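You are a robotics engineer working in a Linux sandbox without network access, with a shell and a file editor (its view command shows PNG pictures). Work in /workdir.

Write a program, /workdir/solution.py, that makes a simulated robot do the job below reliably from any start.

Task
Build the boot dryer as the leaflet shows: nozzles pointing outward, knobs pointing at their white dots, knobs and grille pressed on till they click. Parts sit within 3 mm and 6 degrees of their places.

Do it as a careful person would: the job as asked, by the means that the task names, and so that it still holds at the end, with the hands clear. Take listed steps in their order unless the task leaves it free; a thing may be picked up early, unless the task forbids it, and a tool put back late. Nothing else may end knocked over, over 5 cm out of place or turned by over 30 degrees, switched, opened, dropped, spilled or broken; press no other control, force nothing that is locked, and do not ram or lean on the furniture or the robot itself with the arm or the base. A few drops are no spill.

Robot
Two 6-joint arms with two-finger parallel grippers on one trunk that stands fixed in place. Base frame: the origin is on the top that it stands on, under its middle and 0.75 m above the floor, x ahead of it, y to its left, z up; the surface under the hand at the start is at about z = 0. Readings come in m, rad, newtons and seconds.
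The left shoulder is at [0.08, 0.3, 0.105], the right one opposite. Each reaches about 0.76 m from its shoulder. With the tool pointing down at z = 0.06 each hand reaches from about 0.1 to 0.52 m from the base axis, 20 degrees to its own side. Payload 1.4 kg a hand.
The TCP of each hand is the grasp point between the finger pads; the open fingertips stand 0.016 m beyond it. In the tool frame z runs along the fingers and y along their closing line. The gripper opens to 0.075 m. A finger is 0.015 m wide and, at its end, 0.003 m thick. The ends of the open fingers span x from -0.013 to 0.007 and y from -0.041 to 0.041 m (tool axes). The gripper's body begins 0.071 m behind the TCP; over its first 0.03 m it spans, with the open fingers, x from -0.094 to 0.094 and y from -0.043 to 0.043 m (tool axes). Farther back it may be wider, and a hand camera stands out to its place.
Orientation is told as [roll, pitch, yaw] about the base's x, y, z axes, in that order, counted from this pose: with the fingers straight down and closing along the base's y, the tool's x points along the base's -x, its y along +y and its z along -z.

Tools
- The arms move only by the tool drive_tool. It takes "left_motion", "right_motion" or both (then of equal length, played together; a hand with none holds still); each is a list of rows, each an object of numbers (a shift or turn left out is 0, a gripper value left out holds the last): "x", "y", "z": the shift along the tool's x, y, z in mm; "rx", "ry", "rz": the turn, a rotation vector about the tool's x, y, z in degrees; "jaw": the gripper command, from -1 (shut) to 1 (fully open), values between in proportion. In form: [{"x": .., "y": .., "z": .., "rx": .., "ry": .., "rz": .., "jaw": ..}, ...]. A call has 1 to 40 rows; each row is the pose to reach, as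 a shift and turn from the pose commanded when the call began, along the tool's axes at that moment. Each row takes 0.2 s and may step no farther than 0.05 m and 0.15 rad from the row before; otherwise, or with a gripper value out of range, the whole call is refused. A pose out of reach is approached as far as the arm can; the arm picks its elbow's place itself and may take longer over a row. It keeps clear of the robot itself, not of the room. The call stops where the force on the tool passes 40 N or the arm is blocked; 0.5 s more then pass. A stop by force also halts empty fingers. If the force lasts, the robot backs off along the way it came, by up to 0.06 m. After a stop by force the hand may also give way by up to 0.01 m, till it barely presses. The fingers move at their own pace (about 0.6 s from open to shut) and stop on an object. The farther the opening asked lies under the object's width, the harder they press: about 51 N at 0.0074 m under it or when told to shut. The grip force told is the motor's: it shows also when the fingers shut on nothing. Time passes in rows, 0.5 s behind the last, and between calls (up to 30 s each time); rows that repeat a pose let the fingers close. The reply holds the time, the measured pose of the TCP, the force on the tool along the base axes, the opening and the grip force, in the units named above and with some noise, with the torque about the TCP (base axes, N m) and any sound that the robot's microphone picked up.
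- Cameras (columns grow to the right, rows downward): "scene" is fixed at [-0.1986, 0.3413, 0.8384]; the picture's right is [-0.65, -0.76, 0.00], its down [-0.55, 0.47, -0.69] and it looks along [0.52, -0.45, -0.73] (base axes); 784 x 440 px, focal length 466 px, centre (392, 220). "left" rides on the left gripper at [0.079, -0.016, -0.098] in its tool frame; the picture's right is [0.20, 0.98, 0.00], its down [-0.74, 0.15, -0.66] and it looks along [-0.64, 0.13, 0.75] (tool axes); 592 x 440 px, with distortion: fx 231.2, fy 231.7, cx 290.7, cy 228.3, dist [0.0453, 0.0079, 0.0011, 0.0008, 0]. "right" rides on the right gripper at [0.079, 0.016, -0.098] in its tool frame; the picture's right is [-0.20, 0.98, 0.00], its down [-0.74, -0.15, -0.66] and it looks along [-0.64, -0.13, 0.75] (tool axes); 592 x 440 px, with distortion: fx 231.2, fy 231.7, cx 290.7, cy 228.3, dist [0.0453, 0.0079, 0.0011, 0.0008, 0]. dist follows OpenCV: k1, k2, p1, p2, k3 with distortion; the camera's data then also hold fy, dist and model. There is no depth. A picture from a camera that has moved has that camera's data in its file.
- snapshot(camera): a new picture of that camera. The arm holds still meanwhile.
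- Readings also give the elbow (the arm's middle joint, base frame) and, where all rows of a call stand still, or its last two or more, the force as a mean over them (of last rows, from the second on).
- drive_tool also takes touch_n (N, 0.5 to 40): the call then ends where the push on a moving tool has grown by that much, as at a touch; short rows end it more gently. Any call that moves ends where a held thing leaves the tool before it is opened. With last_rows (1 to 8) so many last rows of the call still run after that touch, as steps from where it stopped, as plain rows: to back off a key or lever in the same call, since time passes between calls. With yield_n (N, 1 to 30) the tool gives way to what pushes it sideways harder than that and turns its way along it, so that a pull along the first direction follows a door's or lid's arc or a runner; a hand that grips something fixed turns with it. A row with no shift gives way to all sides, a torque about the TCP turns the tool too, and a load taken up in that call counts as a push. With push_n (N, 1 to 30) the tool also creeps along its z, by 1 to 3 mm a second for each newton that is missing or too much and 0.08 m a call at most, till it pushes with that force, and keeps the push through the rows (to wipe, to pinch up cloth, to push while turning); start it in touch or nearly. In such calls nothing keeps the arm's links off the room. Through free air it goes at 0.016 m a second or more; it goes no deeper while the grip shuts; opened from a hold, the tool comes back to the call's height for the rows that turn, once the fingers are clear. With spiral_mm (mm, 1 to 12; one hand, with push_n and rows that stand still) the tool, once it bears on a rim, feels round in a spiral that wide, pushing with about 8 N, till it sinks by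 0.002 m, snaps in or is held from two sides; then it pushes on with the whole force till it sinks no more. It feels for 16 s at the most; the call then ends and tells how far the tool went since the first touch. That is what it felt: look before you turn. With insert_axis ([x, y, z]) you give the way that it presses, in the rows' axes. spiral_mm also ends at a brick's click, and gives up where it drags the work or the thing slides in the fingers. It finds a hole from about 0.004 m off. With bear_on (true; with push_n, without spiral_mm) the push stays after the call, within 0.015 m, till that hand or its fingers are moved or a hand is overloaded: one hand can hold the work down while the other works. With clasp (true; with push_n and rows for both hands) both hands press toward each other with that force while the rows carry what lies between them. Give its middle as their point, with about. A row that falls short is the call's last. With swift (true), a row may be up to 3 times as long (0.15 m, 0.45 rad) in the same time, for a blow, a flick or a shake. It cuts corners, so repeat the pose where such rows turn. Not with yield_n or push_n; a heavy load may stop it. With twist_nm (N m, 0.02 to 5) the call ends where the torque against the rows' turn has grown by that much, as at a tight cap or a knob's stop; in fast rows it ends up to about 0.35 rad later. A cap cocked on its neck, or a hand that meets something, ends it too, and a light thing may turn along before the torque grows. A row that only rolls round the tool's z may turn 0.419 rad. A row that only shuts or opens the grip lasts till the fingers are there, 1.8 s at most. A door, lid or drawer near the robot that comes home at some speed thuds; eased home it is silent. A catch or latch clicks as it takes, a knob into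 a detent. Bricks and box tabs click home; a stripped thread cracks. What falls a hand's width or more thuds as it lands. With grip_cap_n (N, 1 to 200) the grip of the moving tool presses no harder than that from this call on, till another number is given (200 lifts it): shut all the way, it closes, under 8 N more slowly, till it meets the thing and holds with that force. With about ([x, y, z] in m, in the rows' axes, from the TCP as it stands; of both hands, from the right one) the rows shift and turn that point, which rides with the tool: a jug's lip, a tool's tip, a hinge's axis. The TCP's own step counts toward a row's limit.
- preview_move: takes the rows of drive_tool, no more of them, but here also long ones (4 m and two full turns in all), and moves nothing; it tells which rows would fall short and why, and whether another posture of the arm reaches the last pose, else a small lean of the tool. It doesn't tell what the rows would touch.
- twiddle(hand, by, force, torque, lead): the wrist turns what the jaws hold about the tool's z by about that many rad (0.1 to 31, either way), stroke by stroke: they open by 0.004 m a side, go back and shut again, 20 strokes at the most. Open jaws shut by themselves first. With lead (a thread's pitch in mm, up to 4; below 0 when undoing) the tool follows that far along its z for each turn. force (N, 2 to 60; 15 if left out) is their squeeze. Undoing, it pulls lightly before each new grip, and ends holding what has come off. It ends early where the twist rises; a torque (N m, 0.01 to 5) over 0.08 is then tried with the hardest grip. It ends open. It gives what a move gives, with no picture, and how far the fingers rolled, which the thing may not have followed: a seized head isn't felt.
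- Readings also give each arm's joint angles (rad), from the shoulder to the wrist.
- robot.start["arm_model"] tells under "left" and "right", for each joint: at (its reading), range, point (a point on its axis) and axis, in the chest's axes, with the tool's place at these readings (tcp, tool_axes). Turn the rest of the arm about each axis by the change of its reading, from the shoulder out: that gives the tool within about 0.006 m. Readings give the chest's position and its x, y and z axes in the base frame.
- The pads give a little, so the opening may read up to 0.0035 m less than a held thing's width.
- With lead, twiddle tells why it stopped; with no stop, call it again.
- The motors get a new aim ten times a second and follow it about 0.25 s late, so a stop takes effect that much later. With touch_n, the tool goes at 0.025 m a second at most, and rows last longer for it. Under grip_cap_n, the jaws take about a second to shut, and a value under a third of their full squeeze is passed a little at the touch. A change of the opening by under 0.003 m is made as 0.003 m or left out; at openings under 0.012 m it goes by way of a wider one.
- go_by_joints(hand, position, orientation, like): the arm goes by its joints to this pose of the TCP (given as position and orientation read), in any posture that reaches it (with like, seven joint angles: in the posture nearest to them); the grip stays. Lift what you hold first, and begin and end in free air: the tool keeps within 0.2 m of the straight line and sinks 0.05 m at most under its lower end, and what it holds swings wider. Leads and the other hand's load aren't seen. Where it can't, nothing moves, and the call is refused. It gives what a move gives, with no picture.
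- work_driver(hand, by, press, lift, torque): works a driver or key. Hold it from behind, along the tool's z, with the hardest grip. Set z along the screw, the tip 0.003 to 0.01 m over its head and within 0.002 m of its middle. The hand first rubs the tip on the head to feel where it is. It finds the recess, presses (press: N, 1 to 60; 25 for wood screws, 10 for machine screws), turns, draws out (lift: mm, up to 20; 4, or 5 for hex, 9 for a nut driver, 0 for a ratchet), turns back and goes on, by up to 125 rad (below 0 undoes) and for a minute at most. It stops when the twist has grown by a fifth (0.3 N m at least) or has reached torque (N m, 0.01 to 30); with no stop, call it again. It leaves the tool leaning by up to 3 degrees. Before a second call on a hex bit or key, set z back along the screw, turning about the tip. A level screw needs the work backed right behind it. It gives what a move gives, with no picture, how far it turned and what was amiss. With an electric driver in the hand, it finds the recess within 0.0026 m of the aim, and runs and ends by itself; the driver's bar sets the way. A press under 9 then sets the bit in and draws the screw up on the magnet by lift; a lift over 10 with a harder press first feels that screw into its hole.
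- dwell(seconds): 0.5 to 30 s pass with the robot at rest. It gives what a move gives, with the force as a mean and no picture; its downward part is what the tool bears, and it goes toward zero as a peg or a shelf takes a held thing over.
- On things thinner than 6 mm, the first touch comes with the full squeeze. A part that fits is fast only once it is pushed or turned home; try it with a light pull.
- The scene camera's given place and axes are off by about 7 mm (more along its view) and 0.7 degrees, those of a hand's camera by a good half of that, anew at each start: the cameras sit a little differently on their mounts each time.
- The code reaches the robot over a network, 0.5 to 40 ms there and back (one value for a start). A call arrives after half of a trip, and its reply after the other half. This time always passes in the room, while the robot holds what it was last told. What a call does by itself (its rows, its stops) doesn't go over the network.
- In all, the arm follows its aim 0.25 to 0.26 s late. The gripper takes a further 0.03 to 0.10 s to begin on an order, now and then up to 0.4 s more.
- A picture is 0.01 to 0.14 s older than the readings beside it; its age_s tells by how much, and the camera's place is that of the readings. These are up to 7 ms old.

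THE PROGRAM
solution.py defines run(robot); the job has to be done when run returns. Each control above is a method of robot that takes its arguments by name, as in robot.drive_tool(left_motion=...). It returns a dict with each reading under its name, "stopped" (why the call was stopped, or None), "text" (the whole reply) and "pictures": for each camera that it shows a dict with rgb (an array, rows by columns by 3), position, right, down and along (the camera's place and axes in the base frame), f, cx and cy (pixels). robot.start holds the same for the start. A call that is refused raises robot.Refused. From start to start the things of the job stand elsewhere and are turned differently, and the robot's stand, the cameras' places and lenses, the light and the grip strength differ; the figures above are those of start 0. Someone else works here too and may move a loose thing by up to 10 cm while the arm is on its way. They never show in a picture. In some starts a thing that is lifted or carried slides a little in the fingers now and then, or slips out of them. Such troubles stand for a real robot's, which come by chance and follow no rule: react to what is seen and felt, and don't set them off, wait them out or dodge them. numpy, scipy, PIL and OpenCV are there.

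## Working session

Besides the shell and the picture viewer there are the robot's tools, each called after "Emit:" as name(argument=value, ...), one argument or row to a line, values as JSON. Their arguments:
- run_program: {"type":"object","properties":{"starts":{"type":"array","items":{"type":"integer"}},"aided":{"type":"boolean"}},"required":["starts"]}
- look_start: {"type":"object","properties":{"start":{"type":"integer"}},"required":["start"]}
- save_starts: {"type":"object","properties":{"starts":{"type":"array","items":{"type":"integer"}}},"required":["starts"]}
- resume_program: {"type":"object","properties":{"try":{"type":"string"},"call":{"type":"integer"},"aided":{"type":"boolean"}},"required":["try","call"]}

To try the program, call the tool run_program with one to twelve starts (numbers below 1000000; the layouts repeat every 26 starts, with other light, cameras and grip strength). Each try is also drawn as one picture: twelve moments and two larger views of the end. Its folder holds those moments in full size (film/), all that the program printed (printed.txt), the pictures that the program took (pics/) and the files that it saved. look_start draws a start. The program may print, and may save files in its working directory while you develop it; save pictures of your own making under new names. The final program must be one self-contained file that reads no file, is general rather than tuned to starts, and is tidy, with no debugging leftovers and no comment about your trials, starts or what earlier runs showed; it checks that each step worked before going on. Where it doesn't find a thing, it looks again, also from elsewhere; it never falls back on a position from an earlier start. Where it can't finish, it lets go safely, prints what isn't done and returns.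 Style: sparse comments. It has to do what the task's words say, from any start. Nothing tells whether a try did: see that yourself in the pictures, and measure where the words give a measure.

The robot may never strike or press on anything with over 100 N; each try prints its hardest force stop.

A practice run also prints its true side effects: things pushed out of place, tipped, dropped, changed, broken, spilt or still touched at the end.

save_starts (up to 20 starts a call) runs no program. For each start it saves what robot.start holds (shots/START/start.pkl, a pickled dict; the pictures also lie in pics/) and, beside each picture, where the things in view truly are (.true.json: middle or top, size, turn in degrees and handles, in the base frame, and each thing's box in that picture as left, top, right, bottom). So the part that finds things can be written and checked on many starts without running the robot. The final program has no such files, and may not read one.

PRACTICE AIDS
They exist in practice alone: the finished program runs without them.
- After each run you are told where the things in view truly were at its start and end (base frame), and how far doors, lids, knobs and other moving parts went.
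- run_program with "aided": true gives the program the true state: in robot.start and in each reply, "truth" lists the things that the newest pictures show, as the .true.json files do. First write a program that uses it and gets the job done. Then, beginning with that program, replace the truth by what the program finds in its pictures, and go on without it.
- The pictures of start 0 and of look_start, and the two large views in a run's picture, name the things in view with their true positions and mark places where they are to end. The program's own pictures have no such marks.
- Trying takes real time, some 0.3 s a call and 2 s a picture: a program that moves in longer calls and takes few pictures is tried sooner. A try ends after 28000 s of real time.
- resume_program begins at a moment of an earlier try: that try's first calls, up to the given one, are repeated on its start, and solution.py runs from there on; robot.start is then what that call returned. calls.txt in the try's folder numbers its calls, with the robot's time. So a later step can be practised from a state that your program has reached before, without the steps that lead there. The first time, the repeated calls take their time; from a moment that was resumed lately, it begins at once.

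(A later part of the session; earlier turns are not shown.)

```bash
cd /workdir; cat src/80_survey.py
```

```text
# ---------------------------------------------------------------- looking round

SEATED = spread_of([0.0012, 0.0012, 0.002], 0.005, 0.08)
DECK_CORNERS = np.array([(108, 123, DECK), (-108, 123, DECK), (-108, -123, DECK), (108, -123, DECK)]) * MM


class Surveyor(Planner):
    """Moves the arms through free space and keeps the picture of the room up to date."""

    def __init__(self, robot):
        calibration = Calibration()
        super().__init__(calibration, {hand: Arm(robot, hand, calibration) for hand in SHOULDER})
        self.robot = robot
        self.views, self.latest, self.mirages, self.lost_at = [], {}, [], None

    def go(self, arm, goal, gap=None, part=None, held=None):
        """Takes the hand through free air to a posture."""
        if np.isnan(goal).any():
            raise Failed('a pose is out of reach')
        for _ in range(2):
            if arm.adrift:
                arm.anchor()
            for via in self.space(arm.hand, max(arm.gap, gap or 0), part, held).route(arm.q, goal):
                stopped = arm.follow([via])
                if part:
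                    self.feel(arm, part)
                if stopped or np.abs(arm.q - via).max() > 0.04:
                    arm.adrift = True
                    break
            else:
                if gap and abs(gap - arm.gap) > 0.002:
                    arm.jaws(gap)
                return
        raise Failed('the arm was held up')

    def feel(self, arm, part):
        """Makes sure that a part is still between the fingers."""
        if arm.gap < 0.002:
            self.lose(part, arm.tool[:3, 3])
            raise Failed(f'the {part.kind.name} slipped out of the fingers')

    def lose(self, part, near):
        self.parts.remove(part)
        self.lost_at = near * [1, 1, 0]
        if part.place:
            part.place.part, part.place.sound, part.place.done = None, False, False

    def park(self, arm):
        if np.abs(arm.q - PARKED).max() > 0.05:
            self.go(arm, PARKED)

    def make_way(self, arm):
        for other in self.arms.values():
            if other is not arm:
                self.park(other)

    def look(self, camera):
        view = View(camera, self.robot.snapshot(camera=camera)['pictures'][camera])
        if camera in self.arms:
            arm, T = self.arms[camera], inv(self.calibration.mount(camera))
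            view.q, view.way = solve_joints(SHOULDER[camera], view.read @ inv(MOUNT[camera])), arm.way.copy()
            view.paint(view.free, PALM, T, 0)
            for side, finger in FINGERS.items():
                view.paint(view.free, finger, T @ shift(side * arm.gap / 2 * Y), 0)
            view.free = cv2.erode(view.free, np.ones((7, 7) if camera in self.latest else (25, 25), np.uint8))
        view.pose = self.calibration.camera(view)[0]
        for other in self.arms.values():
            if other.hand != camera:
                view.blot(*self.bulk(other.hand, other.q))
        self.latest[camera] = view
        return view

    def in_the_way(self, view, *without):
        return [(part.kind.shape, inv(view.pose) @ part.pose) for part in self.parts if part not in without]

    def sight(self, view, blockers=()):
        """Fits the dryer to a picture and learns from it; tells whether it was there."""
        calibration = self.calibration
        T, J, jitter = calibration.expect(view, calibration.dryer, True)
        spread = J @ calibration.cov @ J.T + jitter
        doubt = np.sqrt(spread.diagonal()[:3].max())
        guesses = [(T, spread)]
        if doubt > (0.03 if view.camera == 'scene' else 0.012):
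            dark = inv(view.pose) @ dryer_by_colour(view, calibration.dryer, doubt)
            guesses = [(dark, spread_of([0.01, 0.01, 0.015], 0.04, 0.06))] + guesses * int(doubt < 0.04)
        best = max((search_fit(DRYER, view, *guess, self.rng, blockers) for guess in guesses), key=lambda f: f.score)
        if best.share < 0.45 and best.count >= 100:
            wider = search_fit(DRYER, view, T, spread + spread_of(0.012, 0.035, 0.035), self.rng, blockers)
            best = wider if wider.share > max(0.45, best.share + 0.1) else best
        if best.share < 0.38 or best.count < 100:
            return False
        before = calibration.dryer
        calibration.add(view, best.pose, best.information)
        view.pose = calibration.camera(view)[0]
        for part in self.parts:
            if part.place:
                part.pose = calibration.dryer @ inv(before) @ part.pose
        return True

    def measure(self, view, part, spread, any_yaw=False, least=0.3):
        """A part's pose as a picture shows it, or None."""
        shape, back = part.kind.shape, inv(view.pose)
        blockers = self.in_the_way(view, part) + [(DRYER, back @ self.calibration.dryer)]
        found = search_fit(shape, view, back @ part.pose, spread, self.rng, blockers)
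        for T in part.kind.spun(found.pose)[1:] if any_yaw else ():
            other = fit(shape, T, 4 * spread, [(view, np.eye(4), blockers)], (6, 4, 3, 2, 2))
            found = other if other.score > found.score + 0.05 * found.count else found
        seen = Part(part.kind, part.kind.like(part.pose, view.pose @ found.pose))
        return seen.pose if found.share > least and found.count > 12 and self.colour_share(view, seen) < 0.4 else None

    @staticmethod
    def colour_share(view, part, colour='wood'):
        return np.mean(view.lookup(view.labels, apply(part.pose, part.kind.inside), LABEL['unseen']) == LABEL[colour])

    def hidden(self, view, part):
        return shown_share(view, part.kind.shape, inv(view.pose) @ part.pose, self.in_the_way(view, part)) < 0.5

    def review(self, view, target):
        """Brings the loose parts round a target up to date, and notes any that have gone."""
        for part in [part for part in self.parts if not part.place and part is not target]:
            if norm((part.pose - view.pose)[:3, 3]) < 0.45 and not self.hidden(view, part):
                if self.colour_share(view, part) > 0.9:
                    self.lose(part, part.pose[:3, 3])
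                elif norm((part.pose - target.pose)[:3, 3]) < 0.13:
                    pose = self.measure(view, part, on_table(part.pose, 0.003, 0.03))
                    part.pose = part.pose if pose is None else pose

    def watch(self):
        """Checks by the scene camera whether bare table now shows where a loose part or the dryer stood."""
        views = self.latest['scene'], self.look('scene')
        for part in [part for part in self.parts if not part.place]:
            if self.colour_share(views[0], part) < 0.6 and self.colour_share(views[1], part) > 0.9:
                self.lose(part, part.pose[:3, 3])
        rim = apply(self.calibration.dryer, between(DECK_CORNERS, np.roll(DECK_CORNERS, 1, 0), 12).reshape(-1, 3))
        before, now = (np.sum(view.lookup(view.labels, rim, LABEL['unseen']) == LABEL['wood']) for view in views)
        if now > before + 5:
            self.calibration.loosen(0.05)
            if not self.sight(views[1]):
                for arm in self.arms.values():
                    self.park(arm)
                self.sight(self.look('scene'))

    def views_of(self, part):
        """Takes pictures of a seated part from the sides that tell the most about its pose."""
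        shape, options, n = part.kind.shape, [], 1500
        middle, view = apply(part.pose, shape.middle[None])[0], copy.copy(self.latest['left'])
        for hand, arm in self.arms.items():
            yaws, tilts = self.rng.uniform(-2, 2, n), self.rng.uniform(0, 80 * DEG, n)
            aside = self.rng.uniform([-0.12, -0.06, 0.04], [0.0, 0.06, 0.14], (n, 3))
            places = (pointing(middle, yaws, tilts) @ shift(-aside))[:, :3, 3]
            for q in self.lookouts(arm, places, yaws, tilts)[:40]:
                view.pose, view.free = self.calibration.tool(hand, q) @ MOUNT[hand], self.latest[hand].free
                T = inv(view.pose) @ part.pose
                points, normals, _, _ = visible_edges(view, shape, T, self.in_the_way(view, part))
                rows = (np.c_[normals, np.cross(points, normals)] * view.focal[0] / points[:, 2:]) @ adjoint(T)
                doubt = np.linalg.inv(rows.T @ rows + np.linalg.inv(4 * SEATED)).diagonal()
                parked = np.abs(arm.q - PARKED).max() < 0.05
                options.append(((doubt[5] * (part.kind.turns < 36) + 400 * doubt[2]) * (1 + parked), arm, q, view.pose))
        while options:
            _, arm, q, pose = min(options, key=lambda option: option[0])
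            options = [option for option in options if norm((option[3] - pose)[:3, 3]) > 0.06]
            with suppress(Failed):
                self.make_way(arm)
                self.go(arm, q, OPEN)
                yield self.look(arm.hand)

    def lookouts(self, arm, places, yaws, tilts):
        """The postures with good room among those that point the fingers like this."""
        q = arm.joints(pointing(places, yaws, tilts))
        q = q[joint_room(arm.hand, q) > 0.06]
        return q[self.space(arm.hand, OPEN).clearance(q) > 0.024]

    def calibrate(self, arm, count=8):
        """Looks at the dryer from the postures that teach the most about the arm."""
        calibration, n = self.calibration, 2500
        self.make_way(arm)
        seen = 0
        for attempt in range(2 * count):
            centre = calibration.dryer[:3, 3]
            places = centre + self.rng.uniform([-0.2, -0.25, 0.135], [0.06, 0.25, 0.26], (n, 3))
            toward = centre + 0.08 * X - places
            yaws = np.arctan2(toward[:, 1], toward[:, 0]) + self.rng.uniform(-0.6, 0.6, n)
            q = self.lookouts(arm, places, yaws, self.rng.uniform(0, 40 * DEG, n))
            x, y, depth = (inv(calibration.tool(arm.hand, q) @ MOUNT[arm.hand]) @ [*centre[:2], 0.05, 1]).T[:3]
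            good = (np.abs(x / depth) < 0.5) & (np.abs(y / depth + 0.275) < 0.275)
            if not good.any():
                break
            gain = (depth - 2 * np.abs(x) + self.rng.normal(0, 0.03 * attempt, len(x)))[good]
            if seen:
                gain = [calibration.doubt(arm.hand, posture) for posture in q[good][:120]]
            self.go(arm, q[good][np.argmax(gain)], OPEN)
            arm.take(self.robot.dwell(seconds=0.5))
            view = self.look(arm.hand)
            if self.sight(view):
                self.views.append(view)
                self.guard_leaflet()
                seen += 1
                if seen == count:
                    return
        if seen < count - 3:
            raise Failed('the dryer is not in sight')

    def guard_leaflet(self):
        """Until the leaflet is found, keeps clear of wherever it might stand."""
        if self.leaflet is None:
            behind = standing(self.calibration.dryer[0, 3] + 0.15, 0) @ turn(1, 20 * DEG)
            T, half, corner = slab([0, -0.6, 0], [0.3, 0.6, 0.31])
            self.room['leaflet'] = [(behind @ T, half, corner)]

    def fence(self, views):
        """Walls rise behind and to the right of the table; other things stand beyond its left edge."""
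        self.bounds = (_, right, _), (back, left, _) = table_bounds(views)
        self.room['walls'] = [slab([-1, -2, 0], [2, right, 1]), slab([back, -2, 0], [2, 2, 1]),
                              slab([0.1, left + 0.03, 0], [2, 2, 0.27])]

    def prepare(self):
        self.fence([View('scene', self.robot.start['pictures']['scene'])])
        self.room['unknown'] = [slab([-1, -1, 0], [1, 1, 0.1])]
        self.guard_leaflet()
        for arm in self.arms.values():
            arm.follow([arm.q - [0, 0.25, 0, 0, 0, 0]])
        for arm in self.arms.values():
            self.park(arm)
        for hand in ('right', 'left'):
            self.calibrate(self.arms[hand])
        self.park(self.arms['left'])
        scene = self.look('scene')
        if self.sight(scene):
            self.views.append(scene)
        for view in self.views:
            view.pose = self.calibration.camera(view)[0]
        found = find_leaflet(self.views, self.calibration.dryer)
        if found.share > 0.15:
            self.leaflet = found.pose
            self.room['leaflet'] = LEAFLET.blocks_at(found.pose)

    def coverage(self, view, pose, cells):
        """How well a camera at this pose would show each cell."""
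        view = copy.copy(view)
        view.pose, eye = pose, pose[:3, 3]
        away = norm(cells - eye)
        shown = view.lookup(view.free, cells, 0) * np.clip(1.7 - away / 0.35, 0.3 * (eye[2] > 0.5), 1) * eye[2] / away
        for shape, T in [(DRYER, self.calibration.dryer)] + [(LEAFLET, self.leaflet)] * (self.leaflet is not None):
            back = inv(T)
            shown[shown > 0] *= ~shape.hides(apply(back, eye[None])[0], apply(back, cells[shown > 0]))
        return shown

    def look_round(self, count, near=None, doubtful=()):
        """Adds the pictures that show most of what the others don't: near a point, or of doubtful cells."""
        cells = FLOOR[::4, ::4].reshape(-1, 3)
        cells = cells[((cells > self.bounds[0]) & (cells < self.bounds[1]))[:, :2].all(1) & (distance(STAND, cells) > 0.02)]
        need = np.clip(0.7 + 8 * cells[:, 0], 0.1, 1) if near is None else 0.01 + np.exp(-(norm(cells - near) / 0.15) ** 2)
        for view in self.views:
            need *= 1 - 0.7 * self.coverage(view, view.pose, cells + 0.008 * Z)
        if len(doubtful):
            cells, need = np.r_[cells, doubtful[::12]], np.r_[need, np.full(len(doubtful[::12]), need.max() / 2)]
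        cells = cells + 0.008 * Z
        options, n = [], 1200
        for hand, arm in self.arms.items():
            swing = self.rng.uniform(-2.3, 2.3, n)
            places = SHOULDER[hand][:3, 3] + self.rng.uniform(0.15, 0.5, (n, 1)) * turn(2, swing)[:, :3, 0]
            places[:, 2] = self.rng.uniform(0.14, 0.26, n)
            for q in self.lookouts(arm, places, swing + self.rng.uniform(-1.5, 1.5, n), self.rng.uniform(-0.3, 0.4, n))[:120]:
                pose = self.calibration.tool(hand, q) @ self.calibration.mount(hand)
                options.append((hand, q, self.coverage(self.latest[hand], pose, cells)))
        chosen = []
        for _ in range(min(count, len(options))):
            chosen.append(options.pop(np.argmax([shown @ need for _, _, shown in options])))
            need *= 1 - 0.7 * chosen[-1][2]
        for hand, q, _ in sorted(chosen, key=lambda option: (option[0], option[1][0])):
            try:
                self.make_way(self.arms[hand])
                self.go(self.arms[hand], q, OPEN)
            except Failed:
                continue
            self.views.append(self.look(hand))

    def missing(self):
        kinds = [place.kind for step in self.steps for place in step]
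        for part in self.parts:
            kinds.remove(part.kind)
        return kinds

    def detect(self, fallen=False):
        """Adds the missing parts that the pictures show; gives the cells that they leave in doubt."""
        dryer = self.calibration.dryer
        known = [(DRYER, dryer, ['black'])] + [(part.kind.shape, part.pose, [part.kind.colour]) for part in self.parts]
        blocks = DRYER.blocks_at(dryer) + self.room['walls'] + [(T, half + 0.016, corner) for T, half, corner in STAND]
        if self.leaflet is not None:
            known.append((LEAFLET, self.leaflet, ['white', 'black']))
            T, half, corner = slab([0, -0.2, 0], [0.4, 0.2, 1])
            blocks.append((self.leaflet @ T, half, corner))
        evidence, others = Evidence(self.views, self.bounds, known), [thing[:2] for thing in known]
        floor = evidence.points[:, :, 0] * [1, 1, 0]
        levels = {0: distance(blocks, floor) > 0.012, DECK * MM: distance(DRYER.blocks_at(dryer), floor + 0.02 * Z) < 0}
        missing, offers = self.missing(), []
        for kind in dict.fromkeys(missing):
            for level, rest in itertools.islice(itertools.product(levels, kind.rests), None if fallen else 1):
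                for score, pose in evidence.peaks(kind, raised(rest, level), missing.count(kind) + 2, levels[level]):
                    if score > 0.05:
                        pose, share = confirm(kind.shape, [pose], self.views, others)
                        offers.append((score + 2 * share - 0.3 * self.refuted(kind, pose), Part(kind, pose)))
        for place in self.open_places() if fallen else ():
            if place.kind in missing and not place.part and (not place.below or place.below.part):
                seat = dryer @ place.pose()
                poses = [seat, raised(seat, 0.8 * place.depth)]
                pose, share = confirm(place.kind.shape, np.concatenate([*map(place.kind.spun, poses)]), self.views, others)
                offers.append((3.5 * share * (share > 0.5), Part(place.kind, pose, place)))
        for merit, part in sorted(offers, key=lambda offer: -offer[0]):
            taken = [block for other in self.parts if not (part.place and other.place) for block in other.blocks]
            if merit > 0.9 and part.kind in self.missing() and distance(taken, apply(part.pose, part.kind.inside)).min() > 0:
                if part.kind.turns < 36 and lean(part.pose) < 0.3:
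                    part.pose = confirm(part.kind.shape, part.kind.spun(part.pose), self.views, others)[0]
                self.parts.append(part)
                if part.place:
                    part.place.part = part
        blocks += [block for part in self.parts for block in part.blocks]
        return floor[(evidence.votes[LABEL['wood'], :, :, 0] < 0.1) & (distance(blocks, floor) > 0.015)]

    def refuted(self, kind, pose):
        """How often a close look has failed to show such a part like this."""
        return sum(other.kind is kind and norm(to_twist(inv(other.pose) @ pose) / np.repeat([0.02, 0.5], 3)) < 1
                   for other in self.mirages)

    def search(self):
        """Looks until all parts are found, keeping the hands above any that aren't."""
        near, self.lost_at = self.lost_at, None
        self.room['unknown'] = [slab([-1, -1, 0], [1, 1, 0.1])]
        try:
            self.look_round(*((10,) if near is None else (2, near)))
            for attempt in range(5):
                doubtful = self.detect(near is not None or attempt > 2)
                if not self.missing() or attempt == 4:
                    break
                self.look_round(3, near if attempt < 1 else None, doubtful)
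        finally:
            self.views = []
            del self.room['unknown']
```

```bash
cd /workdir; cat src/90_builder.py; cat dev/debug.py dev/load.py dev/sub.py build.py
```

```text
# ---------------------------------------------------------------- building

# Rounds of offsets (mm) at which to try a part over its place: along the camera's view, and across it.
HOPS = [[(0, 0)], [(0, 0), (2, 0), (-2, 0)], [(0, 1.8), (0, -1.8), (1.7, 1.5), (-1.7, -1.5)],
        [(3.5, 0), (-3.5, 0), (1.7, -1.5), (-1.7, 1.5)]]


def upright(pose, point):
    """A pose set straight about one of its points."""
    x, y, z = apply(pose, point[None])[0]
    return standing(x, y, heading(pose), z) @ shift(-point)


class Builder(Surveyor):
    def measure_held(self, view, move):
        """Finds how the part lies in the fingers, where it may have slid or swung round the pinch."""
        mount, kind, pad = self.calibration.mount(move.hand), move.part.kind, shift(move.hold.pad)

        def near(held, play):
            A = adjoint(inv(held) @ pad)
            spread = A @ np.diag(np.square(play)) @ A.T * MM ** 2 + spread_of(0, 0, 0.03)
            return search_fit(kind.shape, view, inv(mount) @ held, spread, self.rng)

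        wide = [6, 0.6, 6, 10, 120, 10]
        still, moved = near(move.gripped, [1.2, 0.6, 1.2, 8, 20, 8]), near(move.gripped, wide)
        if max(still.share, moved.share) < 0.4:
            swung = pad @ turn(1, np.array([-4, -3, -2, -1, 1, 2, 3, 4]) * 0.3) @ inv(pad) @ move.gripped
            others = [near(held, wide) for held in [*swung, *kind.spun(move.gripped)[1:]]]
            moved = max([moved] + [found for found in others if found.share > 0.5], key=lambda found: found.score)
        best = moved if moved.score > still.score + 0.08 * still.count else still
        if best.share > (0.3 if best is still else 0.4):
            move.held = kind.like(move.held, mount @ best.pose)
            move.gripped = move.held if best is moved else move.gripped

    def approach(self, arm, move):
        """Brings the open fingers round the part; tells whether the plan still holds for what is seen."""
        part, hold, planned = move.part, move.hold, move.part.pose
        level = self.leaves_level(move, planned @ move.grip)
        lookout = overlook(planned @ move.grip, level)
        self.go(arm, arm.joints(lookout), hold.parting if part.place else hold.opening)
        for close in (False, True):
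            view = self.look(arm.hand)
            if part.place:
                self.sight(view, self.in_the_way(view))
                pose = self.measure(view, part, spread_of([0.0012, 0.0012, 0.002], 0.005, 0.008))
                part.pose = upright(part.pose if pose is None else pose, hold.point)
            else:
                angle = 0.02 if close else 0.04 if lean(part.pose) < 0.05 else 0.12
                spread = on_table(part.pose, 0.002 if close else 0.005, angle)
                pose = self.measure(view, part, spread, any_yaw=not close)
                if pose is None and not self.hidden(view, part):
                    self.mirages.append(part)
                    self.lose(part, part.pose[:3, 3])
                    arm.line_to(lookout)
                    return False
                part.pose = part.pose if pose is None else pose
            tool = part.pose @ move.grip
            if not close:
                self.review(view, part)
                if self.lost_at is not None or norm(to_twist(inv(planned) @ part.pose)[3:]) > 12 * DEG:
                    return False
                if self.room_at(move, tool, part.place, [level]) < -0.001:
                    return False
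                way_in = [backed_off(tool, by, level) for by in (0.03, 0.01, 0)]
                arm.check(way_in + [raised(tool, 0.02), raised(tool, 0.04)] * (not part.place))
                arm.line_to(backed_off(tool, 0.037, level))
        arm.line_to(backed_off(tool, 0.019, level))
        arm.settle(backed_off(tool, 0.017, level), hold.pad, 0.0015, 2)
        arm.line_to(backed_off(tool, 0.002, level), 0.008)
        arm.settle(tool, hold.pad, 0.001, 3)
        if norm(arm.miss(tool, hold.pad)) > 0.004:
            arm.adrift = True
            arm.withdraw(level)
            raise Failed(f'the fingers did not get round the {part.kind.name}')
        return True

    def grasp(self, arm, move):
        part, hold = move.part, move.hold
        move.held = inv(arm.tool) @ part.pose
        move.held[1, 3] -= apply(move.held, hold.point[None])[0, 1]
        move.gripped = move.held
        arm.jaws(0)
        if not -0.005 < arm.gap - hold.width < 0.003 or arm.gap < 0.002:
            self.let_go(arm, move)
            self.lose(part, part.pose[:3, 3])
            raise Failed(f'the grip on the {part.kind.name} missed')

    def look_held(self, arm, move):
        self.feel(arm, move.part)
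        view = self.look(arm.hand)
        self.measure_held(view, move)
        move.part.pose = arm.tool @ move.held
        return view

    def let_go(self, arm, move):
        move.part.pose, move.held = arm.tool @ move.held, None
        level = self.leaves_level(move, arm.tool)
        arm.jaws(move.hold.parting)
        arm.withdraw(level)

    def footing(self, move):
        """The tool pose that sets a part down, with a slight lean if the hand needs that to stay off the table."""
        tools = move.target @ inv(move.held) @ turn(1, np.array([0, 2, -2, 4, -4, 6, -6, 9, -9]) * DEG)
        low = apply(np.r_[[move.target], tools @ move.held], move.part.kind.shape.corners)[..., 2].min(1)
        tools = raised(tools, (low[0] - low[1:])[:, None])
        room = self.rate_on_table(move.hand, move.hold, tools, True, move.part)
        if room.max() < -0.003:
            raise Failed(f'there is no room to set the {move.part.kind.name} down')
        return tools[room.clip(None, 0.002).argmax()]

    def put_down(self, arm, move):
        part = move.part
        self.go(arm, arm.joints(raised(move.target, 0.04) @ inv(move.held)), None, part, move.held)
        self.look_held(arm, move)
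        tool, middle = self.footing(move), apply(move.held, part.kind.shape.middle[None])[0]
        arm.line_to(raised(tool, 0.004))
        arm.settle(raised(tool, 0.002), middle, 0.002, 2)
        self.feel(arm, part)
        arm.press(middle, 4)
        self.let_go(arm, move)
        part.pose = move.target
        view = self.look(arm.hand)
        pose = self.measure(view, part, on_table(move.target, 0.004, 0.06))
        if pose is not None:
            part.pose = pose
        elif not self.hidden(view, part):
            self.lose(part, move.target[:3, 3])

    def put_away(self, arm, move, origin):
        """Sets down a part that could not be brought where it was meant to go: back, or on a free spot."""
        spots = np.r_[[origin], self.free_spots(move.part, 1500)]
        for _ in range(3):
            room = self.rate_on_table(arm.hand, move.hold, spots @ inv(move.held), True, move.part)
            best = np.argmax(room.clip(None, 0.012) - 0.005 * norm(spots[:, :3, 3] - origin[:3, 3]))
            move.target = spots[best] if room[best] > 0 else origin
            spots = np.r_[[origin], spots[norm(spots[:, :3, 3] - move.target[:3, 3]) > 0.05]]
            with suppress(Failed):
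                self.put_down(arm, move)
            if move.held is None or move.part not in self.parts:
                return
        arm.line_to(raised(arm.tool, -(arm.tool @ move.held)[2, 3]), touch_n=12)
        self.let_go(arm, move)
        self.lose(move.part, move.part.pose[:3, 3])

    def goal(self, view, move):
        """The part's seat, as this picture shows the dryer and the stack that it goes on."""
        below = move.place.below
        self.sight(view, self.in_the_way(view))
        goal = self.calibration.dryer @ move.target
        if below and below.kind in (TUBE, EXTENSION):
            pose = self.measure(view, below.part, spread_of([0.0012, 0.0012, 0.001], 0.006, 0.001))
            if pose is not None:
                goal[:3, 3] = apply(pose, (move.place.seat - below.seat) * MM * Z[None])[0]
        return goal

    def line_up(self, arm, move):
        """Holds the part straight over its place; gives the tool's pose at which it would be seated."""
        place, goal = move.place, self.calibration.dryer @ move.target
        for _ in range(3):
            arm.line_to(raised(goal, place.depth + 0.01) @ inv(move.held))
            goal = self.goal(self.look_held(arm, move), move)
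            off = to_twist(inv(move.part.pose) @ goal)
            if norm(off[:2]) < 0.004 and norm(off[3:]) < 3 * DEG:
                break
            if self.room_at(move, goal @ inv(move.held), place) < -0.003:
                raise Failed(f'the {place.kind.name} has shifted too far in the fingers')
        return goal @ inv(move.held)

    def enter(self, arm, move, seated):
        """Lowers the part a little way on to its place; where it sticks, lifts it again and says so."""
        depth, foot = move.place.depth, move.held[:3, 3]

        def stuck():
            return -arm.miss(seated, foot)[2] > depth - 0.003

        arm.line_to(raised(seated, depth + 0.005), 0.006)
        arm.settle(raised(seated, depth + 0.004), foot, 0.0008, 2)
        arm.settle(raised(seated, depth + 0.0025), foot, 0.0005, 4)
        arm.line_to(raised(seated, max(depth - 0.007, 0)), 0.003)
        if stuck():
            arm.press(foot, 8)
        self.feel(arm, move.part)
        if stuck():
            arm.line_to(raised(arm.tool, 0.004), 0.006)
            return False
        return True

    def push_home(self, arm, move, seated):
        """Presses the part on to its seat; tells whether it clicked or, if it makes no click, got there."""
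        foot, kind = move.held[:3, 3], move.part.kind
        arm.line_to(seated, 0.005)
        for force in (15, 25, 34) if kind.clicks else (5, 15):
            arm.press(foot, force)
            self.feel(arm, move.part)
            if arm.clicked if kind.clicks else arm.miss(seated, foot)[2] > -0.002:
                return True
        return False

    def put_on(self, arm, move):
        place, part = move.place, move.part
        self.retarget(move)
        seated = self.calibration.dryer @ move.target @ inv(move.held)
        self.go(arm, arm.joints(raised(seated, place.depth + 0.016)), None, part, move.held)
        arm.check([raised(seated, 0.02), seated])
        arm.clicked = False
        for hops in HOPS:
            seated = self.line_up(arm, move)
            along = unit((seated @ move.held - seated @ MOUNT[arm.hand])[:3, 3] * [1, 1, 0])
            for ahead, aside in hops:
                tried = shift((ahead * along + aside * np.cross(Z, along)) * MM) @ seated
                if self.enter(arm, move, tried):
                    if self.push_home(arm, move, tried):
                        part.place, place.part = place, part
                        return
                    break
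            arm.line_to(raised(arm.tool, seated[2, 3] + place.depth + 0.014 - arm.tool[2, 3]), 0.006)
            if arm.adrift:
                arm.anchor()
        raise Failed(f'the {part.kind.name} does not go on')

    def turn_on_seat(self, arm, move):
        """Turns a seated part about its own axis to the yaw wanted, and presses it home again."""
        goal = standing(*move.part.pose[:2, 3], heading(self.calibration.dryer @ move.target), move.place.seat * MM)
        for _ in range(3):
            off = wrap(heading(goal) - heading(arm.tool @ move.held))
            if abs(off) < DEG:
                break
            for angle in np.linspace(-off, 0, 2 + int(abs(off) / 0.3))[1:]:
                arm.line_to(goal @ turn(2, angle) @ inv(move.held), 0.008)
            before = move.held
            self.look_held(arm, move)
            move.held = before @ turn(2, heading(inv(before) @ move.held))
        arm.clicked = True
        self.push_home(arm, move, goal @ inv(move.held))

    def inspect(self, place, view=None):
        """Measures how a part sits on its place, from a better side where this picture won't do."""
        part, views = place.part, self.views_of(place.part)
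        for view in itertools.islice(itertools.chain([view] if view else [], views), 3):
            self.sight(view, self.in_the_way(view))
            pose = self.measure(view, part, SEATED, any_yaw=part.kind.swivels, least=0.45)
            if pose is not None:
                part.pose = pose
                break
        else:
            if view and self.colour_share(view, part, part.kind.colour) < 0.2 and not self.hidden(view, part):
                self.lose(part, part.pose[:3, 3])
                raise Failed(f'the {part.kind.name} has come off')
        off = to_twist(inv(self.calibration.dryer @ place.pose()) @ part.pose)
        yaw = wrap(heading(part.pose) - heading(self.calibration.dryer) - place.yaw, 2 * np.pi / part.kind.turns)
        place.sound = off[2] < 0.003 and (part.kind.turns > 1 or abs(yaw) < 3 * DEG)
        place.done = place.sound or place.tries > (6 if part.kind.swivels else 2)

    def carry(self, move):
        arm, part, origin = self.arms[move.hand], move.part, move.part.pose
        blamed = origin @ move.grip
        try:
            self.make_way(arm)
            if not self.approach(arm, move):
                return
            self.grasp(arm, move)
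            if part.place:
                self.turn_on_seat(arm, move)
            else:
                origin = part.pose
                arm.line_to(raised(arm.tool, 0.04))
                self.look_held(arm, move)
                if not move.place:
                    return self.put_down(arm, move)
                blamed = self.calibration.dryer @ move.target @ move.grip
                self.put_on(arm, move)
        except Failed:
            self.banned[arm.hand].append(blamed)
            if move.held is not None and part.place:
                self.let_go(arm, move)
            elif move.held is not None and part in self.parts:
                self.put_away(arm, move, origin)
            raise
        self.let_go(arm, move)
        part.pose = self.calibration.dryer @ move.target
        move.place.tries += 1
        self.inspect(move.place, None if part.kind.swivels else self.look(arm.hand))

    def advance(self, places):
        """Does one thing toward filling these places."""
        self.watch()
        if self.lost_at is not None:
            self.search()
        move = self.choose(places)
        if not move and self.missing():
            self.search()
            move = self.choose(places)
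        if not move:
            raise Stuck(f'no {places[0].kind.name} is to be had')
        self.carry(move)

    def build(self):
        self.prepare()
        self.search()
        problem, checked = 'it takes too many tries', False
        for _ in range(90):
            places = next(filter(None, ([place for place in step if not place.done] for step in self.steps)), None)
            if checked and not places:
                return
            try:
                if places:
                    self.advance(places)
                else:
                    checked = True
                    for place in self.steps[-2] + self.steps[-1]:
                        self.inspect(place)
            except Failed as failure:
                problem = failure
        raise Stuck(problem)


def run(robot):
    builder = Builder(robot)
    try:
        builder.build()
    except (Failed, Stuck) as failure:
        print('Stopped because', failure)
    for arm in builder.arms.values():
        with suppress(Failed):
            builder.park(arm)
    left = [place.kind.name for place in itertools.chain(*builder.steps) if not place.sound]
    if left:
        print('Not properly fitted:', ', '.join(left))
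import sys; sys.path.insert(0,'/workdir/dev')
import core, pickle, time, traceback, re, os
from core import *
np.set_printoptions(precision=1,suppress=True,linewidth=170)
STATES=[]; LOG=[]; MOVES=[]; T0=time.time(); OUT=[]; S=[]; EVENTS=[]
def mm(T): return (to_twist(T)/np.repeat([MM,DEG],3)).round(1)
def now(): return max(a.reply['t'] for a in S[0].arms.values()) if S else 0
def say(*a):
    OUT.append(' '.join(str(x) for x in a))
    with open('debug.txt','a') as f: f.write(OUT[-1]+'\n')
def event(x): EVENTS.append(f'{now():.0f}:{x}'); say('!!',EVENTS[-1])
def hook(cls,name,after=None,before=None):
    raw=cls.__dict__[name] if isinstance(cls,type) else None
    f=getattr(cls,name)
    def g(*a,**k):
        if before: before(*a,**k)
        r=f(*a,**k)
        if after: after(r,*a,**k)
        return r
    setattr(cls,name,staticmethod(g) if isinstance(raw,staticmethod) else g)
LAST={'fits':[]}
hook(core,'fit',lambda r,shape,*a,**k: LAST['fits'].append(r))
hook(Surveyor,'__init__',lambda r,s,*a: S.append(s))
def _look(v,s,camera):
    v.n=len(LOG); v.notes=[]; os.makedirs('v',exist_ok=True); cv2.imwrite(f'v/{v.n}.png',np.dstack([v.rgb,v.free*255]),[cv2.IMWRITE_PNG_COMPRESSION,1])
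    LOG.append(dict(camera=camera,focal=v.focal,centre=v.centre,dist=v.dist,read=v.read,pose=v.pose,q=v.q,way=v.way,gap=s.arms[camera].gap if camera in s.arms else 0,mount=s.calibration.mount(camera) if camera in s.arms else None,notes=v.notes,t=now(),used=False))
hook(Surveyor,'look',_look)
def best(): return max(LAST['fits'],key=lambda f:f.score)
def _sight0(s,v,*a,**k): LAST['fits']=[]; LAST['T']=inv(v.pose)@s.calibration.dryer
def _sight(r,s,v,*a,**k):
    if not LAST['fits']: return
    f=best(); say('    sight',v.n,v.camera,r,mm(inv(LAST['T'])@f.pose),round(f.share,2),f.count); v.notes.append(('dryer',f.pose,'sight',f.share))
hook(Surveyor,'sight',_sight,_sight0)
def _m0(s,v,part,*a,**k): LAST['fits']=[]; LAST['P']=part.pose
def _m(r,s,v,part,*a,**k):
    f=best(); who=sys._getframe(2).f_code.co_name
    say('    measure',v.n,who,part.kind.name,'NONE' if r is None else mm(inv(LAST['P'])@r),round(f.share,2),f.count); v.notes.append((part.kind.name,f.pose if r is None else inv(v.pose)@r,who,f.share))
    if r is None and who!='review': event(f'unseen {part.kind.name} in {who} #{v.n}')
hook(Surveyor,'measure',_m,_m0)
def _h0(s,v,m,*a,**k): LAST['fits']=[]; LAST['H']=m.held
def _h(r,s,v,m,*a,**k):
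    f=best(); r=f.share>0.3; d=mm(inv(LAST['H'])@m.held); say('    held',v.n,r,d,round(f.share,2),f.count); v.notes.append((m.part.kind.name,inv(LOG[v.n]['mount'])@m.held,'held',f.share))
    if not r or norm(d[:3])>3 or norm(d[3:5])>4: event(f'held {m.part.kind.name} #{v.n} {r} {d}')
hook(Builder,'measure_held',_h,_h0)
def _drive(r,arm,poses,gap=None,**o):
    p=arm.reply; MOVES.append(dict(hand=arm.hand,t=p['t'],q=arm.q.copy(),aim=poses[-1],way=arm.way.copy(),F=p[arm.hand+'_wrist_force'],M=p[arm.hand+'_ft_torque'],n=len(poses),gap=arm.gap,o=o,adrift=arm.adrift,stopped=p['stopped'],who=sys._getframe(3).f_code.co_name,tool=arm.tool))
    if p['stopped']: event('STOP '+p['stopped'].split(':',1)[-1][:40])
    elif r: event('GUARD '+sys._getframe(5).f_code.co_name)
    extra=[l[:200] for l in p['text'].split('\n') if 'out of reach' in l or not re.match(r'(t|left|right|chest|stops so)[^:]*:',l)]
    if extra and extra!=LAST.get('extra'): say('      text',extra)
    LAST['extra']=extra
hook(Arm,'drive',_drive)
hook(Arm,'settle',lambda r,arm,tool,point,*a,**k: say('      settle',r,arm.miss(tool,point)*1000,mm(inv(tool)@arm.tool)[3:]))
def _p0(arm,point,force): LAST['pt']=apply(arm.tool,point[None])[0]
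hook(Arm,'press',lambda r,arm,point,force: say('      press',force,(apply(arm.tool,point[None])[0]-LAST['pt'])*1000,'z',round(apply(arm.tool,point[None])[0,2]*1000,1),'F',MOVES[-2]['F'],arm.clicked),_p0)
def _carry0(s,m):
    say(f"{now():.0f}s CARRY {m.part.kind.name} {m.hand} {'reseat' if m.part.place else 'place' if m.place else 'relay'} from {(m.part.pose[:2,3]*1000).round()} to {(m.target[:2,3]*1000).round()} yaw {heading(m.target)/DEG:.0f} tilt {np.sign(-m.grip[2,0])*(180-lean(m.grip)/DEG):.0f} w {m.hold.width*1000:.0f} score {m.score*1000:.0f} keep {s.keep_off*1000:.0f} wall {time.time()-T0:.0f}")
hook(Builder,'carry',None,_carry0)
hook(Builder,'approach',lambda r,s,arm,m: None if r else event('replan '+m.part.kind.name))
hook(Builder,'grasp',lambda r,s,arm,m: say('    grasp gap',round((arm.gap-m.hold.width)*1000,1),'force',arm.reply[arm.hand+'_finger_force']))
def _enter(r,s,arm,m,seated):
    say('    enter',r,'miss',arm.miss(seated,m.held[:3,3])*1000)
    if not r: event('jam '+m.part.kind.name[:4])
hook(Builder,'enter',_enter)
def _home(r,s,arm,m,seated):
    say('    home',r,'miss',arm.miss(seated,m.held[:3,3])*1000)
    if not r: event('nothome '+m.part.kind.name[:4])
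hook(Builder,'push_home',_home)
def off(s,place):
    d=mm(inv(s.calibration.dryer@place.pose())@place.part.pose); d[5]=wrap((heading(place.part.pose)-heading(s.calibration.dryer)-place.yaw)/DEG,360/place.kind.turns) if place.kind.turns<36 else 0
    return d
def _insp(r,s,place,*a):
    say('    inspect',place.kind.name,off(s,place),'sound',place.sound)
    if not place.sound: event(f'off {place.kind.name[:4]} z{off(s,place)[2]:.0f} a{off(s,place)[5]:.0f}')
hook(Builder,'inspect',_insp)
hook(Calibration,'loosen',lambda *a: event('loosen'))
hook(Surveyor,'lose',lambda r,s,part,near: event('lose '+part.kind.name+' in '+sys._getframe(2).f_code.co_name))
hook(Surveyor,'detect',lambda r,s,*a,**k: say(f'{now():.0f}s detect: missing',[k.name for k in s.missing()],'doubtful',len(r),'views',[v.n for v in s.views],[(p.kind.name,(p.pose[:3,3]*1000).round().tolist(),round(lean(p.pose)/DEG)) for p in s.parts[LAST['n']:]]),lambda s,*a,**k: (LAST.update(n=len(s.parts)),STATES.append(dict(views=[v.n for v in s.views],parts=[(p.kind.name,p.pose,p.place is not None) for p in s.parts],a=a))))
_init=Failed.__init__
def _failed(self,*a): _init(self,*a); event('F '+str(a[0])[-28:]+'@'+sys._getframe(2).f_code.co_name)
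Failed.__init__=_failed
import json
CFG=json.load(open('/workdir/dev/config.json')); START=re.findall(r'start(\d+)',os.getcwd()); DROPS=list(CFG.get(START[-1] if START else '',[]))
_plain=Arm.drive; RNG=np.random.default_rng(int(START[-1]) if START else 0)
def _dropping(arm,poses,gap=None,**o):
    f=sys._getframe(3)
    if DROPS and f.f_code.co_name=='go' and f.f_locals.get('part') and f.f_locals['part'].kind.name.startswith(DROPS[0]) and len(poses)>8:
        DROPS.pop(0); k=int(RNG.integers(4,min(len(poses)-3,22))); rows=arm.rows(poses[:k+3])
        for r in rows[arm.hand+'_motion'][k:]: r['jaw']=float(min(1,2*(arm.gap+0.012)/OPEN-1))
        arm.take(arm.robot.drive_tool(**rows)); arm.aim=poses[k+2]; event(f'DROP at {(arm.tool[:3,3]*1000).round()}'); _plain(arm,[arm.aim]*4,0); return True
    return _plain(arm,poses,gap,**o)
Arm.drive=_dropping
def save(s):
    vs=[dict(e,final=s.calibration.camera(SimpleNamespace(**e))[0]) for e in LOG]
    pickle.dump(dict(views=vs,x=s.calibration.x,cov=s.calibration.cov,leaflet=s.leaflet,bounds=getattr(s,'bounds',None),room=s.room,moves=MOVES,states=STATES,parts=[(p.kind.name,p.pose,p.place is not None) for p in s.parts]),open('log.pkl','wb'))
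def main(robot):
    if not START and CFG: DROPS.extend(list(CFG.values())[int(abs(robot.start['left_position'][0]*1e4+robot.start['right_position'][1]*1e4))%len(CFG)])
    say(os.getcwd(),DROPS)
    try: core.run(robot)
    except Exception: say(traceback.format_exc()); print(traceback.format_exc()[-500:])
    s=S[0]; print(len(LOG),'pics',round(time.time()-T0),'s;',len(EVENTS),'events:','|'.join(e for e in EVENTS if ':held' not in e)[:260])
    print('yaws',[round(float(off(s,p)[5]),1) for st in s.steps for p in st if p.part and p.kind.turns==1])
    save(S[0])
import sys; sys.path.insert(0,'/workdir/dev')
from core import *
import pickle,glob,json
np.set_printoptions(precision=1,suppress=True,linewidth=170)
def mm(T): return (to_twist(T)/np.repeat([MM,DEG],3)).round(1)
KINDS={k.name:k for k in (CEDAR,FILTER,GRILLE,HEAT_KNOB,TIMER_KNOB,CUP,TUBE,EXTENSION,BOOT,SHOE)}
def mk(e,final=True):
    if 'rgb' not in e:
        im=cv2.imread(e['file'],-1); e=dict(e,rgb=im[...,:3].copy(),free=np.packbits(im[...,3]>0))
    R=e['read']; v=View(e['camera'],dict(rgb=e['rgb'],f=e['focal'][0],fy=e['focal'][1],cx=e['centre'][0]+.5,cy=e['centre'][1]+.5,dist=e['dist'],position=R[:3,3],right=R[:3,0],down=R[:3,1],along=R[:3,2]))
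    v.pose=e['final' if final else 'pose']; v.free=np.unpackbits(e['free']).reshape(v.free.shape); v.q=e['q']; v.way=e['way']; v.gap=e['gap']; v.mount=e['mount']; v.used=e['used']; v.notes=e.get('notes',[])
    return v
class Lazy:
    def __init__(s,run,meta,final): s.run,s.meta,s.final=run,meta,final
    def __len__(s): return len(s.meta)
    def __getitem__(s,i):
        v=mk(dict(s.meta[i],file=f'/workdir/runs/{s.run}/v/{i}.png'),s.final); v.n=i; return v
def load(run,final=True):
    d=pickle.load(open(f'/workdir/runs/{run}/log.pkl','rb')); d['meta']=d['views']; d['views']=Lazy(run,d['meta'],final)
    d['dryer']=standing(*d['x'][:3]); return d
def crop(v,shape,T,size=330,label='',draw=True,gamma=0.7,pad=1.25):
    uv=v.pixels(apply(T,shape.corners)); c=(uv.min(0)+uv.max(0))/2; w=max((uv.max(0)-uv.min(0)).max()*pad,40); s=size/w
    if v.camera!='scene': s=-s
    M=np.array([[s,0,size/2-s*c[0]],[0,s,size/2-s*c[1]]])
    im=cv2.warpAffine((255*(v.rgb[...,::-1]/255.)**gamma).astype('u1'),M,(size,size),flags=cv2.INTER_CUBIC)
    if draw:
        e=Edges(v,shape,T,2)
        for p,o,wt in zip(e.uv,e.offset,e.weight):
            q=M@np.r_[p,1]; cv2.circle(im,(int(q[0]*4),int(q[1]*4)),5,(0,255,0) if abs(o)<0.8 and wt>0.3 else (0,0,255),-1,cv2.LINE_AA,2)
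    cv2.putText(im,label,(3,14),0,0.45,(0,255,255),1); return im
def sheet(ims,cols,out='/workdir/v/a.png'):
    ims=list(ims)
    while len(ims)%cols: ims.append(ims[0]*0)
    cv2.imwrite(out,np.vstack([np.hstack(ims[i:i+cols]) for i in range(0,len(ims),cols)]))
PAL=np.array([(120,170,200),(0,0,0),(255,255,255),(255,0,0),(0,200,0),(0,140,255),(40,60,130),(0,0,255),(255,0,255),(128,128,128)],'u1')
def up(v,im): return im[::-1,::-1].copy() if v.camera!='scene' else cv2.resize(im,(592,440))
NAMES={'boot nozzle':BOOT,'shoe nozzle':SHOE,'long air tube':TUBE,'short extension tube':EXTENSION,'drip cup':CUP,'cedar scent block':CEDAR,'dryer air filter':FILTER,'dryer intake grille':GRILLE}
def truth(start):
    out=[]; D=None
    for f in glob.glob(f'/workdir/shots/{start%26}/pics/*true.json'):
        for t in json.load(open(f))['things']:
            x,y=t['centre'][:2]
            if t['name']=='boot dryer base': D=standing(x,y,(t['yaw']+90)*DEG)
            elif t['name'] in NAMES:
                k=NAMES[t['name']]; T=standing(x,y,t['yaw']*DEG)@shift([{SHOE:-0.0105,BOOT:-0.014}.get(k,0),0,0])
                if not any(norm(T[:2,3]-o[1][:2,3])<0.01 for o in out): out.append((k,T))
    return D,out
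def runs(pat): return sorted(r.split('/')[-2] for r in glob.glob(f'/workdir/runs/{pat}/log.pkl'))
def startof(r): return int(r.split('start')[1])
def calib(d):
    c=Calibration(); c.x=d['x']; c.cov=d['cov']; return c
def offline(r,cls=None):
    d=load(r); st=pickle.load(open(f'/workdir/shots/{startof(r)%26}/start.pkl','rb'))
    s=(cls or Surveyor)(SimpleNamespace(start=st)); s.calibration.x=d['x']; s.calibration.cov=d['cov']; s.leaflet=d['leaflet']; s.bounds=d['bounds']; s.room=d['room']; s.room.pop('unknown',0)
    s.views=[v for v in d['views'] if v.used]
    for a in s.arms.values(): a.q=PARKED.copy()
    return s,d
def sub(f,a,b,n=1):
    f='/workdir/src/'+f if '/' not in f else f
    import glob; f=glob.glob(f+'*')[0]
    s=open(f).read(); assert s.count(a)>=1,(f,a); assert n==0 or s.count(a)==n,(f,a,s.count(a)); open(f,'w').write(s.replace(a,b))
import glob,sys
s=''.join(open(f).read() for f in sorted(glob.glob('/workdir/src/*.py')))
open('/workdir/dev/core.py','w').write(s)
if len(sys.argv)>1 and sys.argv[1]=='final': open('/workdir/solution.py','w').write(s)
print(len(s.splitlines()),'lines')
```

```bash
cd /workdir; grep -v "^      " runs/027_start78/debug.txt | cut -c1-220 | head -70
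```

```text
/workdir/runs/027_start78 ['boot']
    sight 0 right False [  54.8 -214.2  -12.4   -0.6    1.9  -20.1] 0.16 365
    sight 1 right True [  52.1 -220.    -7.9    0.4    1.8   -0.4] 0.68 249
    sight 2 right True [10.8 -9.9  1.7  1.8 -0.6  0.5] 0.5 536
    sight 3 right True [ 1.6 -5.   0.1 -0.4 -0.1  0.1] 0.55 514
    sight 4 right True [-1.8  2.2  1.1  0.1  0.   0. ] 0.57 452
    sight 5 right True [ 1.3 -1.  -0.3 -0.2 -0.2 -0. ] 0.58 448
    sight 6 right True [ 1.3 -0.3 -0.5 -0.2 -0.1  0. ] 0.56 568
    sight 7 right True [-0.2  0.5 -0.1  0.1 -0.1  0. ] 0.49 527
    sight 8 right True [-0.1 -0.8 -0.  -0.2  0.1  0.1] 0.51 551
    sight 9 left True [ -3.9 -16.1  25.6  -2.5  -1.7   0.7] 0.56 460
    sight 10 left True [ 0.3  5.2 -4.9  0.3  0.4 -0.1] 0.6 550
    sight 11 left True [-2.1 -3.6  4.4 -0.5  0.  -0. ] 0.54 547
    sight 12 left True [ 2.6  1.8 -1.5 -0.1  0.1  0.3] 0.54 552
    sight 13 left True [ 0.2 -0.  -0.5  0.1  0.1  0. ] 0.52 352
    sight 14 left True [-0.8  0.5 -0.2 -0.   0.  -0. ] 0.58 461
    sight 15 left True [-0.2  0.3 -0.   0.  -0.   0. ] 0.52 598
    sight 16 left True [-0.2 -0.6  0.  -0.  -0.   0. ] 0.54 548
    sight 17 scene True [ -3.9 -13.5  18.   -0.8  -0.3  -0.6] 0.58 616
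134s detect: missing [] doubtful 2324 views [1, 2, 3, 4, 5, 6, 7, 8, 9, 10, 11, 12, 13, 14, 15, 16, 17, 18, 19, 20, 21, 22, 23, 24, 25, 26, 27] [('shoe nozzle', [420.0, -22.0, 0.0], 0), ('heat knob', [304.0, -446.0, 0.0]
134s CARRY filter right place from [120.  28.] to [30.  0.] yaw 90 tilt -6 w 6 score 81 keep 17 wall 115
    measure 29 approach filter [ 1.3  0.9  0.9 -0.   0.   1. ] 0.82 122
    measure 30 approach filter [-0.1 -0.9  0.  -0.   0.   0.5] 0.81 113
    grasp gap -1.1 force 51.2
    held 31 True [ 1.9 -0.7  2.4 -0.2 -0.3  0.6] 0.77 77
!! 158:held filter #31 True [ 1.9 -0.7  2.4 -0.2 -0.3  0.6]
    held 32 True [ 0.6 -0.   0.5  0.1 -1.   0.8] 0.86 77
    sight 32 right True [ 1.1 -0.4  0.1 -0.  -0.1  0. ] 0.57 356
    enter True miss [ -0.4  -1.2 -12.3]
    home False miss [ 0.7 -1.7 -2.8]
!! 186:nothome filt
    held 33 True [ 0.2  0.2 -0.1  0.  -0.1 -0.1] 0.86 77
    sight 33 right True [ 0.3 -0.5  0.  -0.2 -0.1 -0.1] 0.56 354
    enter True miss [  0.1  -1.4 -11.5]
    home False miss [ 0.2 -1.7 -2.6]
!! 208:nothome filt
    held 34 True [ 0.1 -0.   0.2 -0.  -0.  -0. ] 0.87 77
    sight 34 right True [ 0.1 -0.2 -0.2 -0.1  0.  -0. ] 0.59 356
    enter False miss [  3.8  -1.2 -21.5]
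!! 223:jam filt
    enter False miss [  4.8   1.4 -22.9]
!! 236:jam filt
    enter False miss [  3.3  -0.5 -22.7]
!! 246:jam filt
    enter True miss [ -0.8  -0.1 -11.2]
    home False miss [-0.2 -0.7 -2.8]
!! 265:nothome filt
    held 35 True [-0.   0.  -0.   0.  -0.1  0. ] 0.87 77
    sight 35 right True [ 0.4 -0.5  0.  -0.1 -0.1  0. ] 0.6 355
    enter False miss [  4.8  -0.9 -22.1]
!! 280:jam filt
    enter True miss [  0.7  -0.1 -10.6]
    home False miss [ 1.3  0.  -2.9]
!! 295:nothome filt
!! 298:F the filter does not go on@carry
    held 36 True [-0.5  0.  -0.4 -0.1  1.  -0.5] 0.78 77
    measure 37 put_down filter [-4.2 -0.   0.2 -0.  -0.  -0.7] 0.78 115
312s CARRY filter right place from [122.  31.] to [30.  0.] yaw -90 tilt -6 w 6 score 81 keep 17 wall 266
    measure 39 approach filter [-0.4 -0.3 -0.1 -0.  -0.   0.2] 0.8 122
    measure 40 approach filter [-0.1  1.   0.1 -0.  -0.   0.3] 0.79 117
    grasp gap -1.1 force 51.4
    held 41 True [ 2.2 -0.5  2.  -0.2 -0.2  0.4] 0.8 80
!! 326:held filter #41 True [ 2.2 -0.5  2.  -0.2 -0.2  0.4]
    held 42 True [ 0.5 -0.1  0.5 -0.1 -0.6  0.4] 0.83 80
    sight 42 right True [-0.4 -0.5 -0.1 -0.1 -0.   0. ] 0.65 301
    enter False miss [  3.5   2.1 -20.9]
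!! 342:jam filt
    held 43 True [-0.3  0.1  0.  -0.   0.1  0.1] 0.83 80
    sight 43 right True [-0.8 -0.3 -0.3 -0.   0.1 -0.2] 0.66 295
    enter False miss [  1.9   1.3 -24.2]
```

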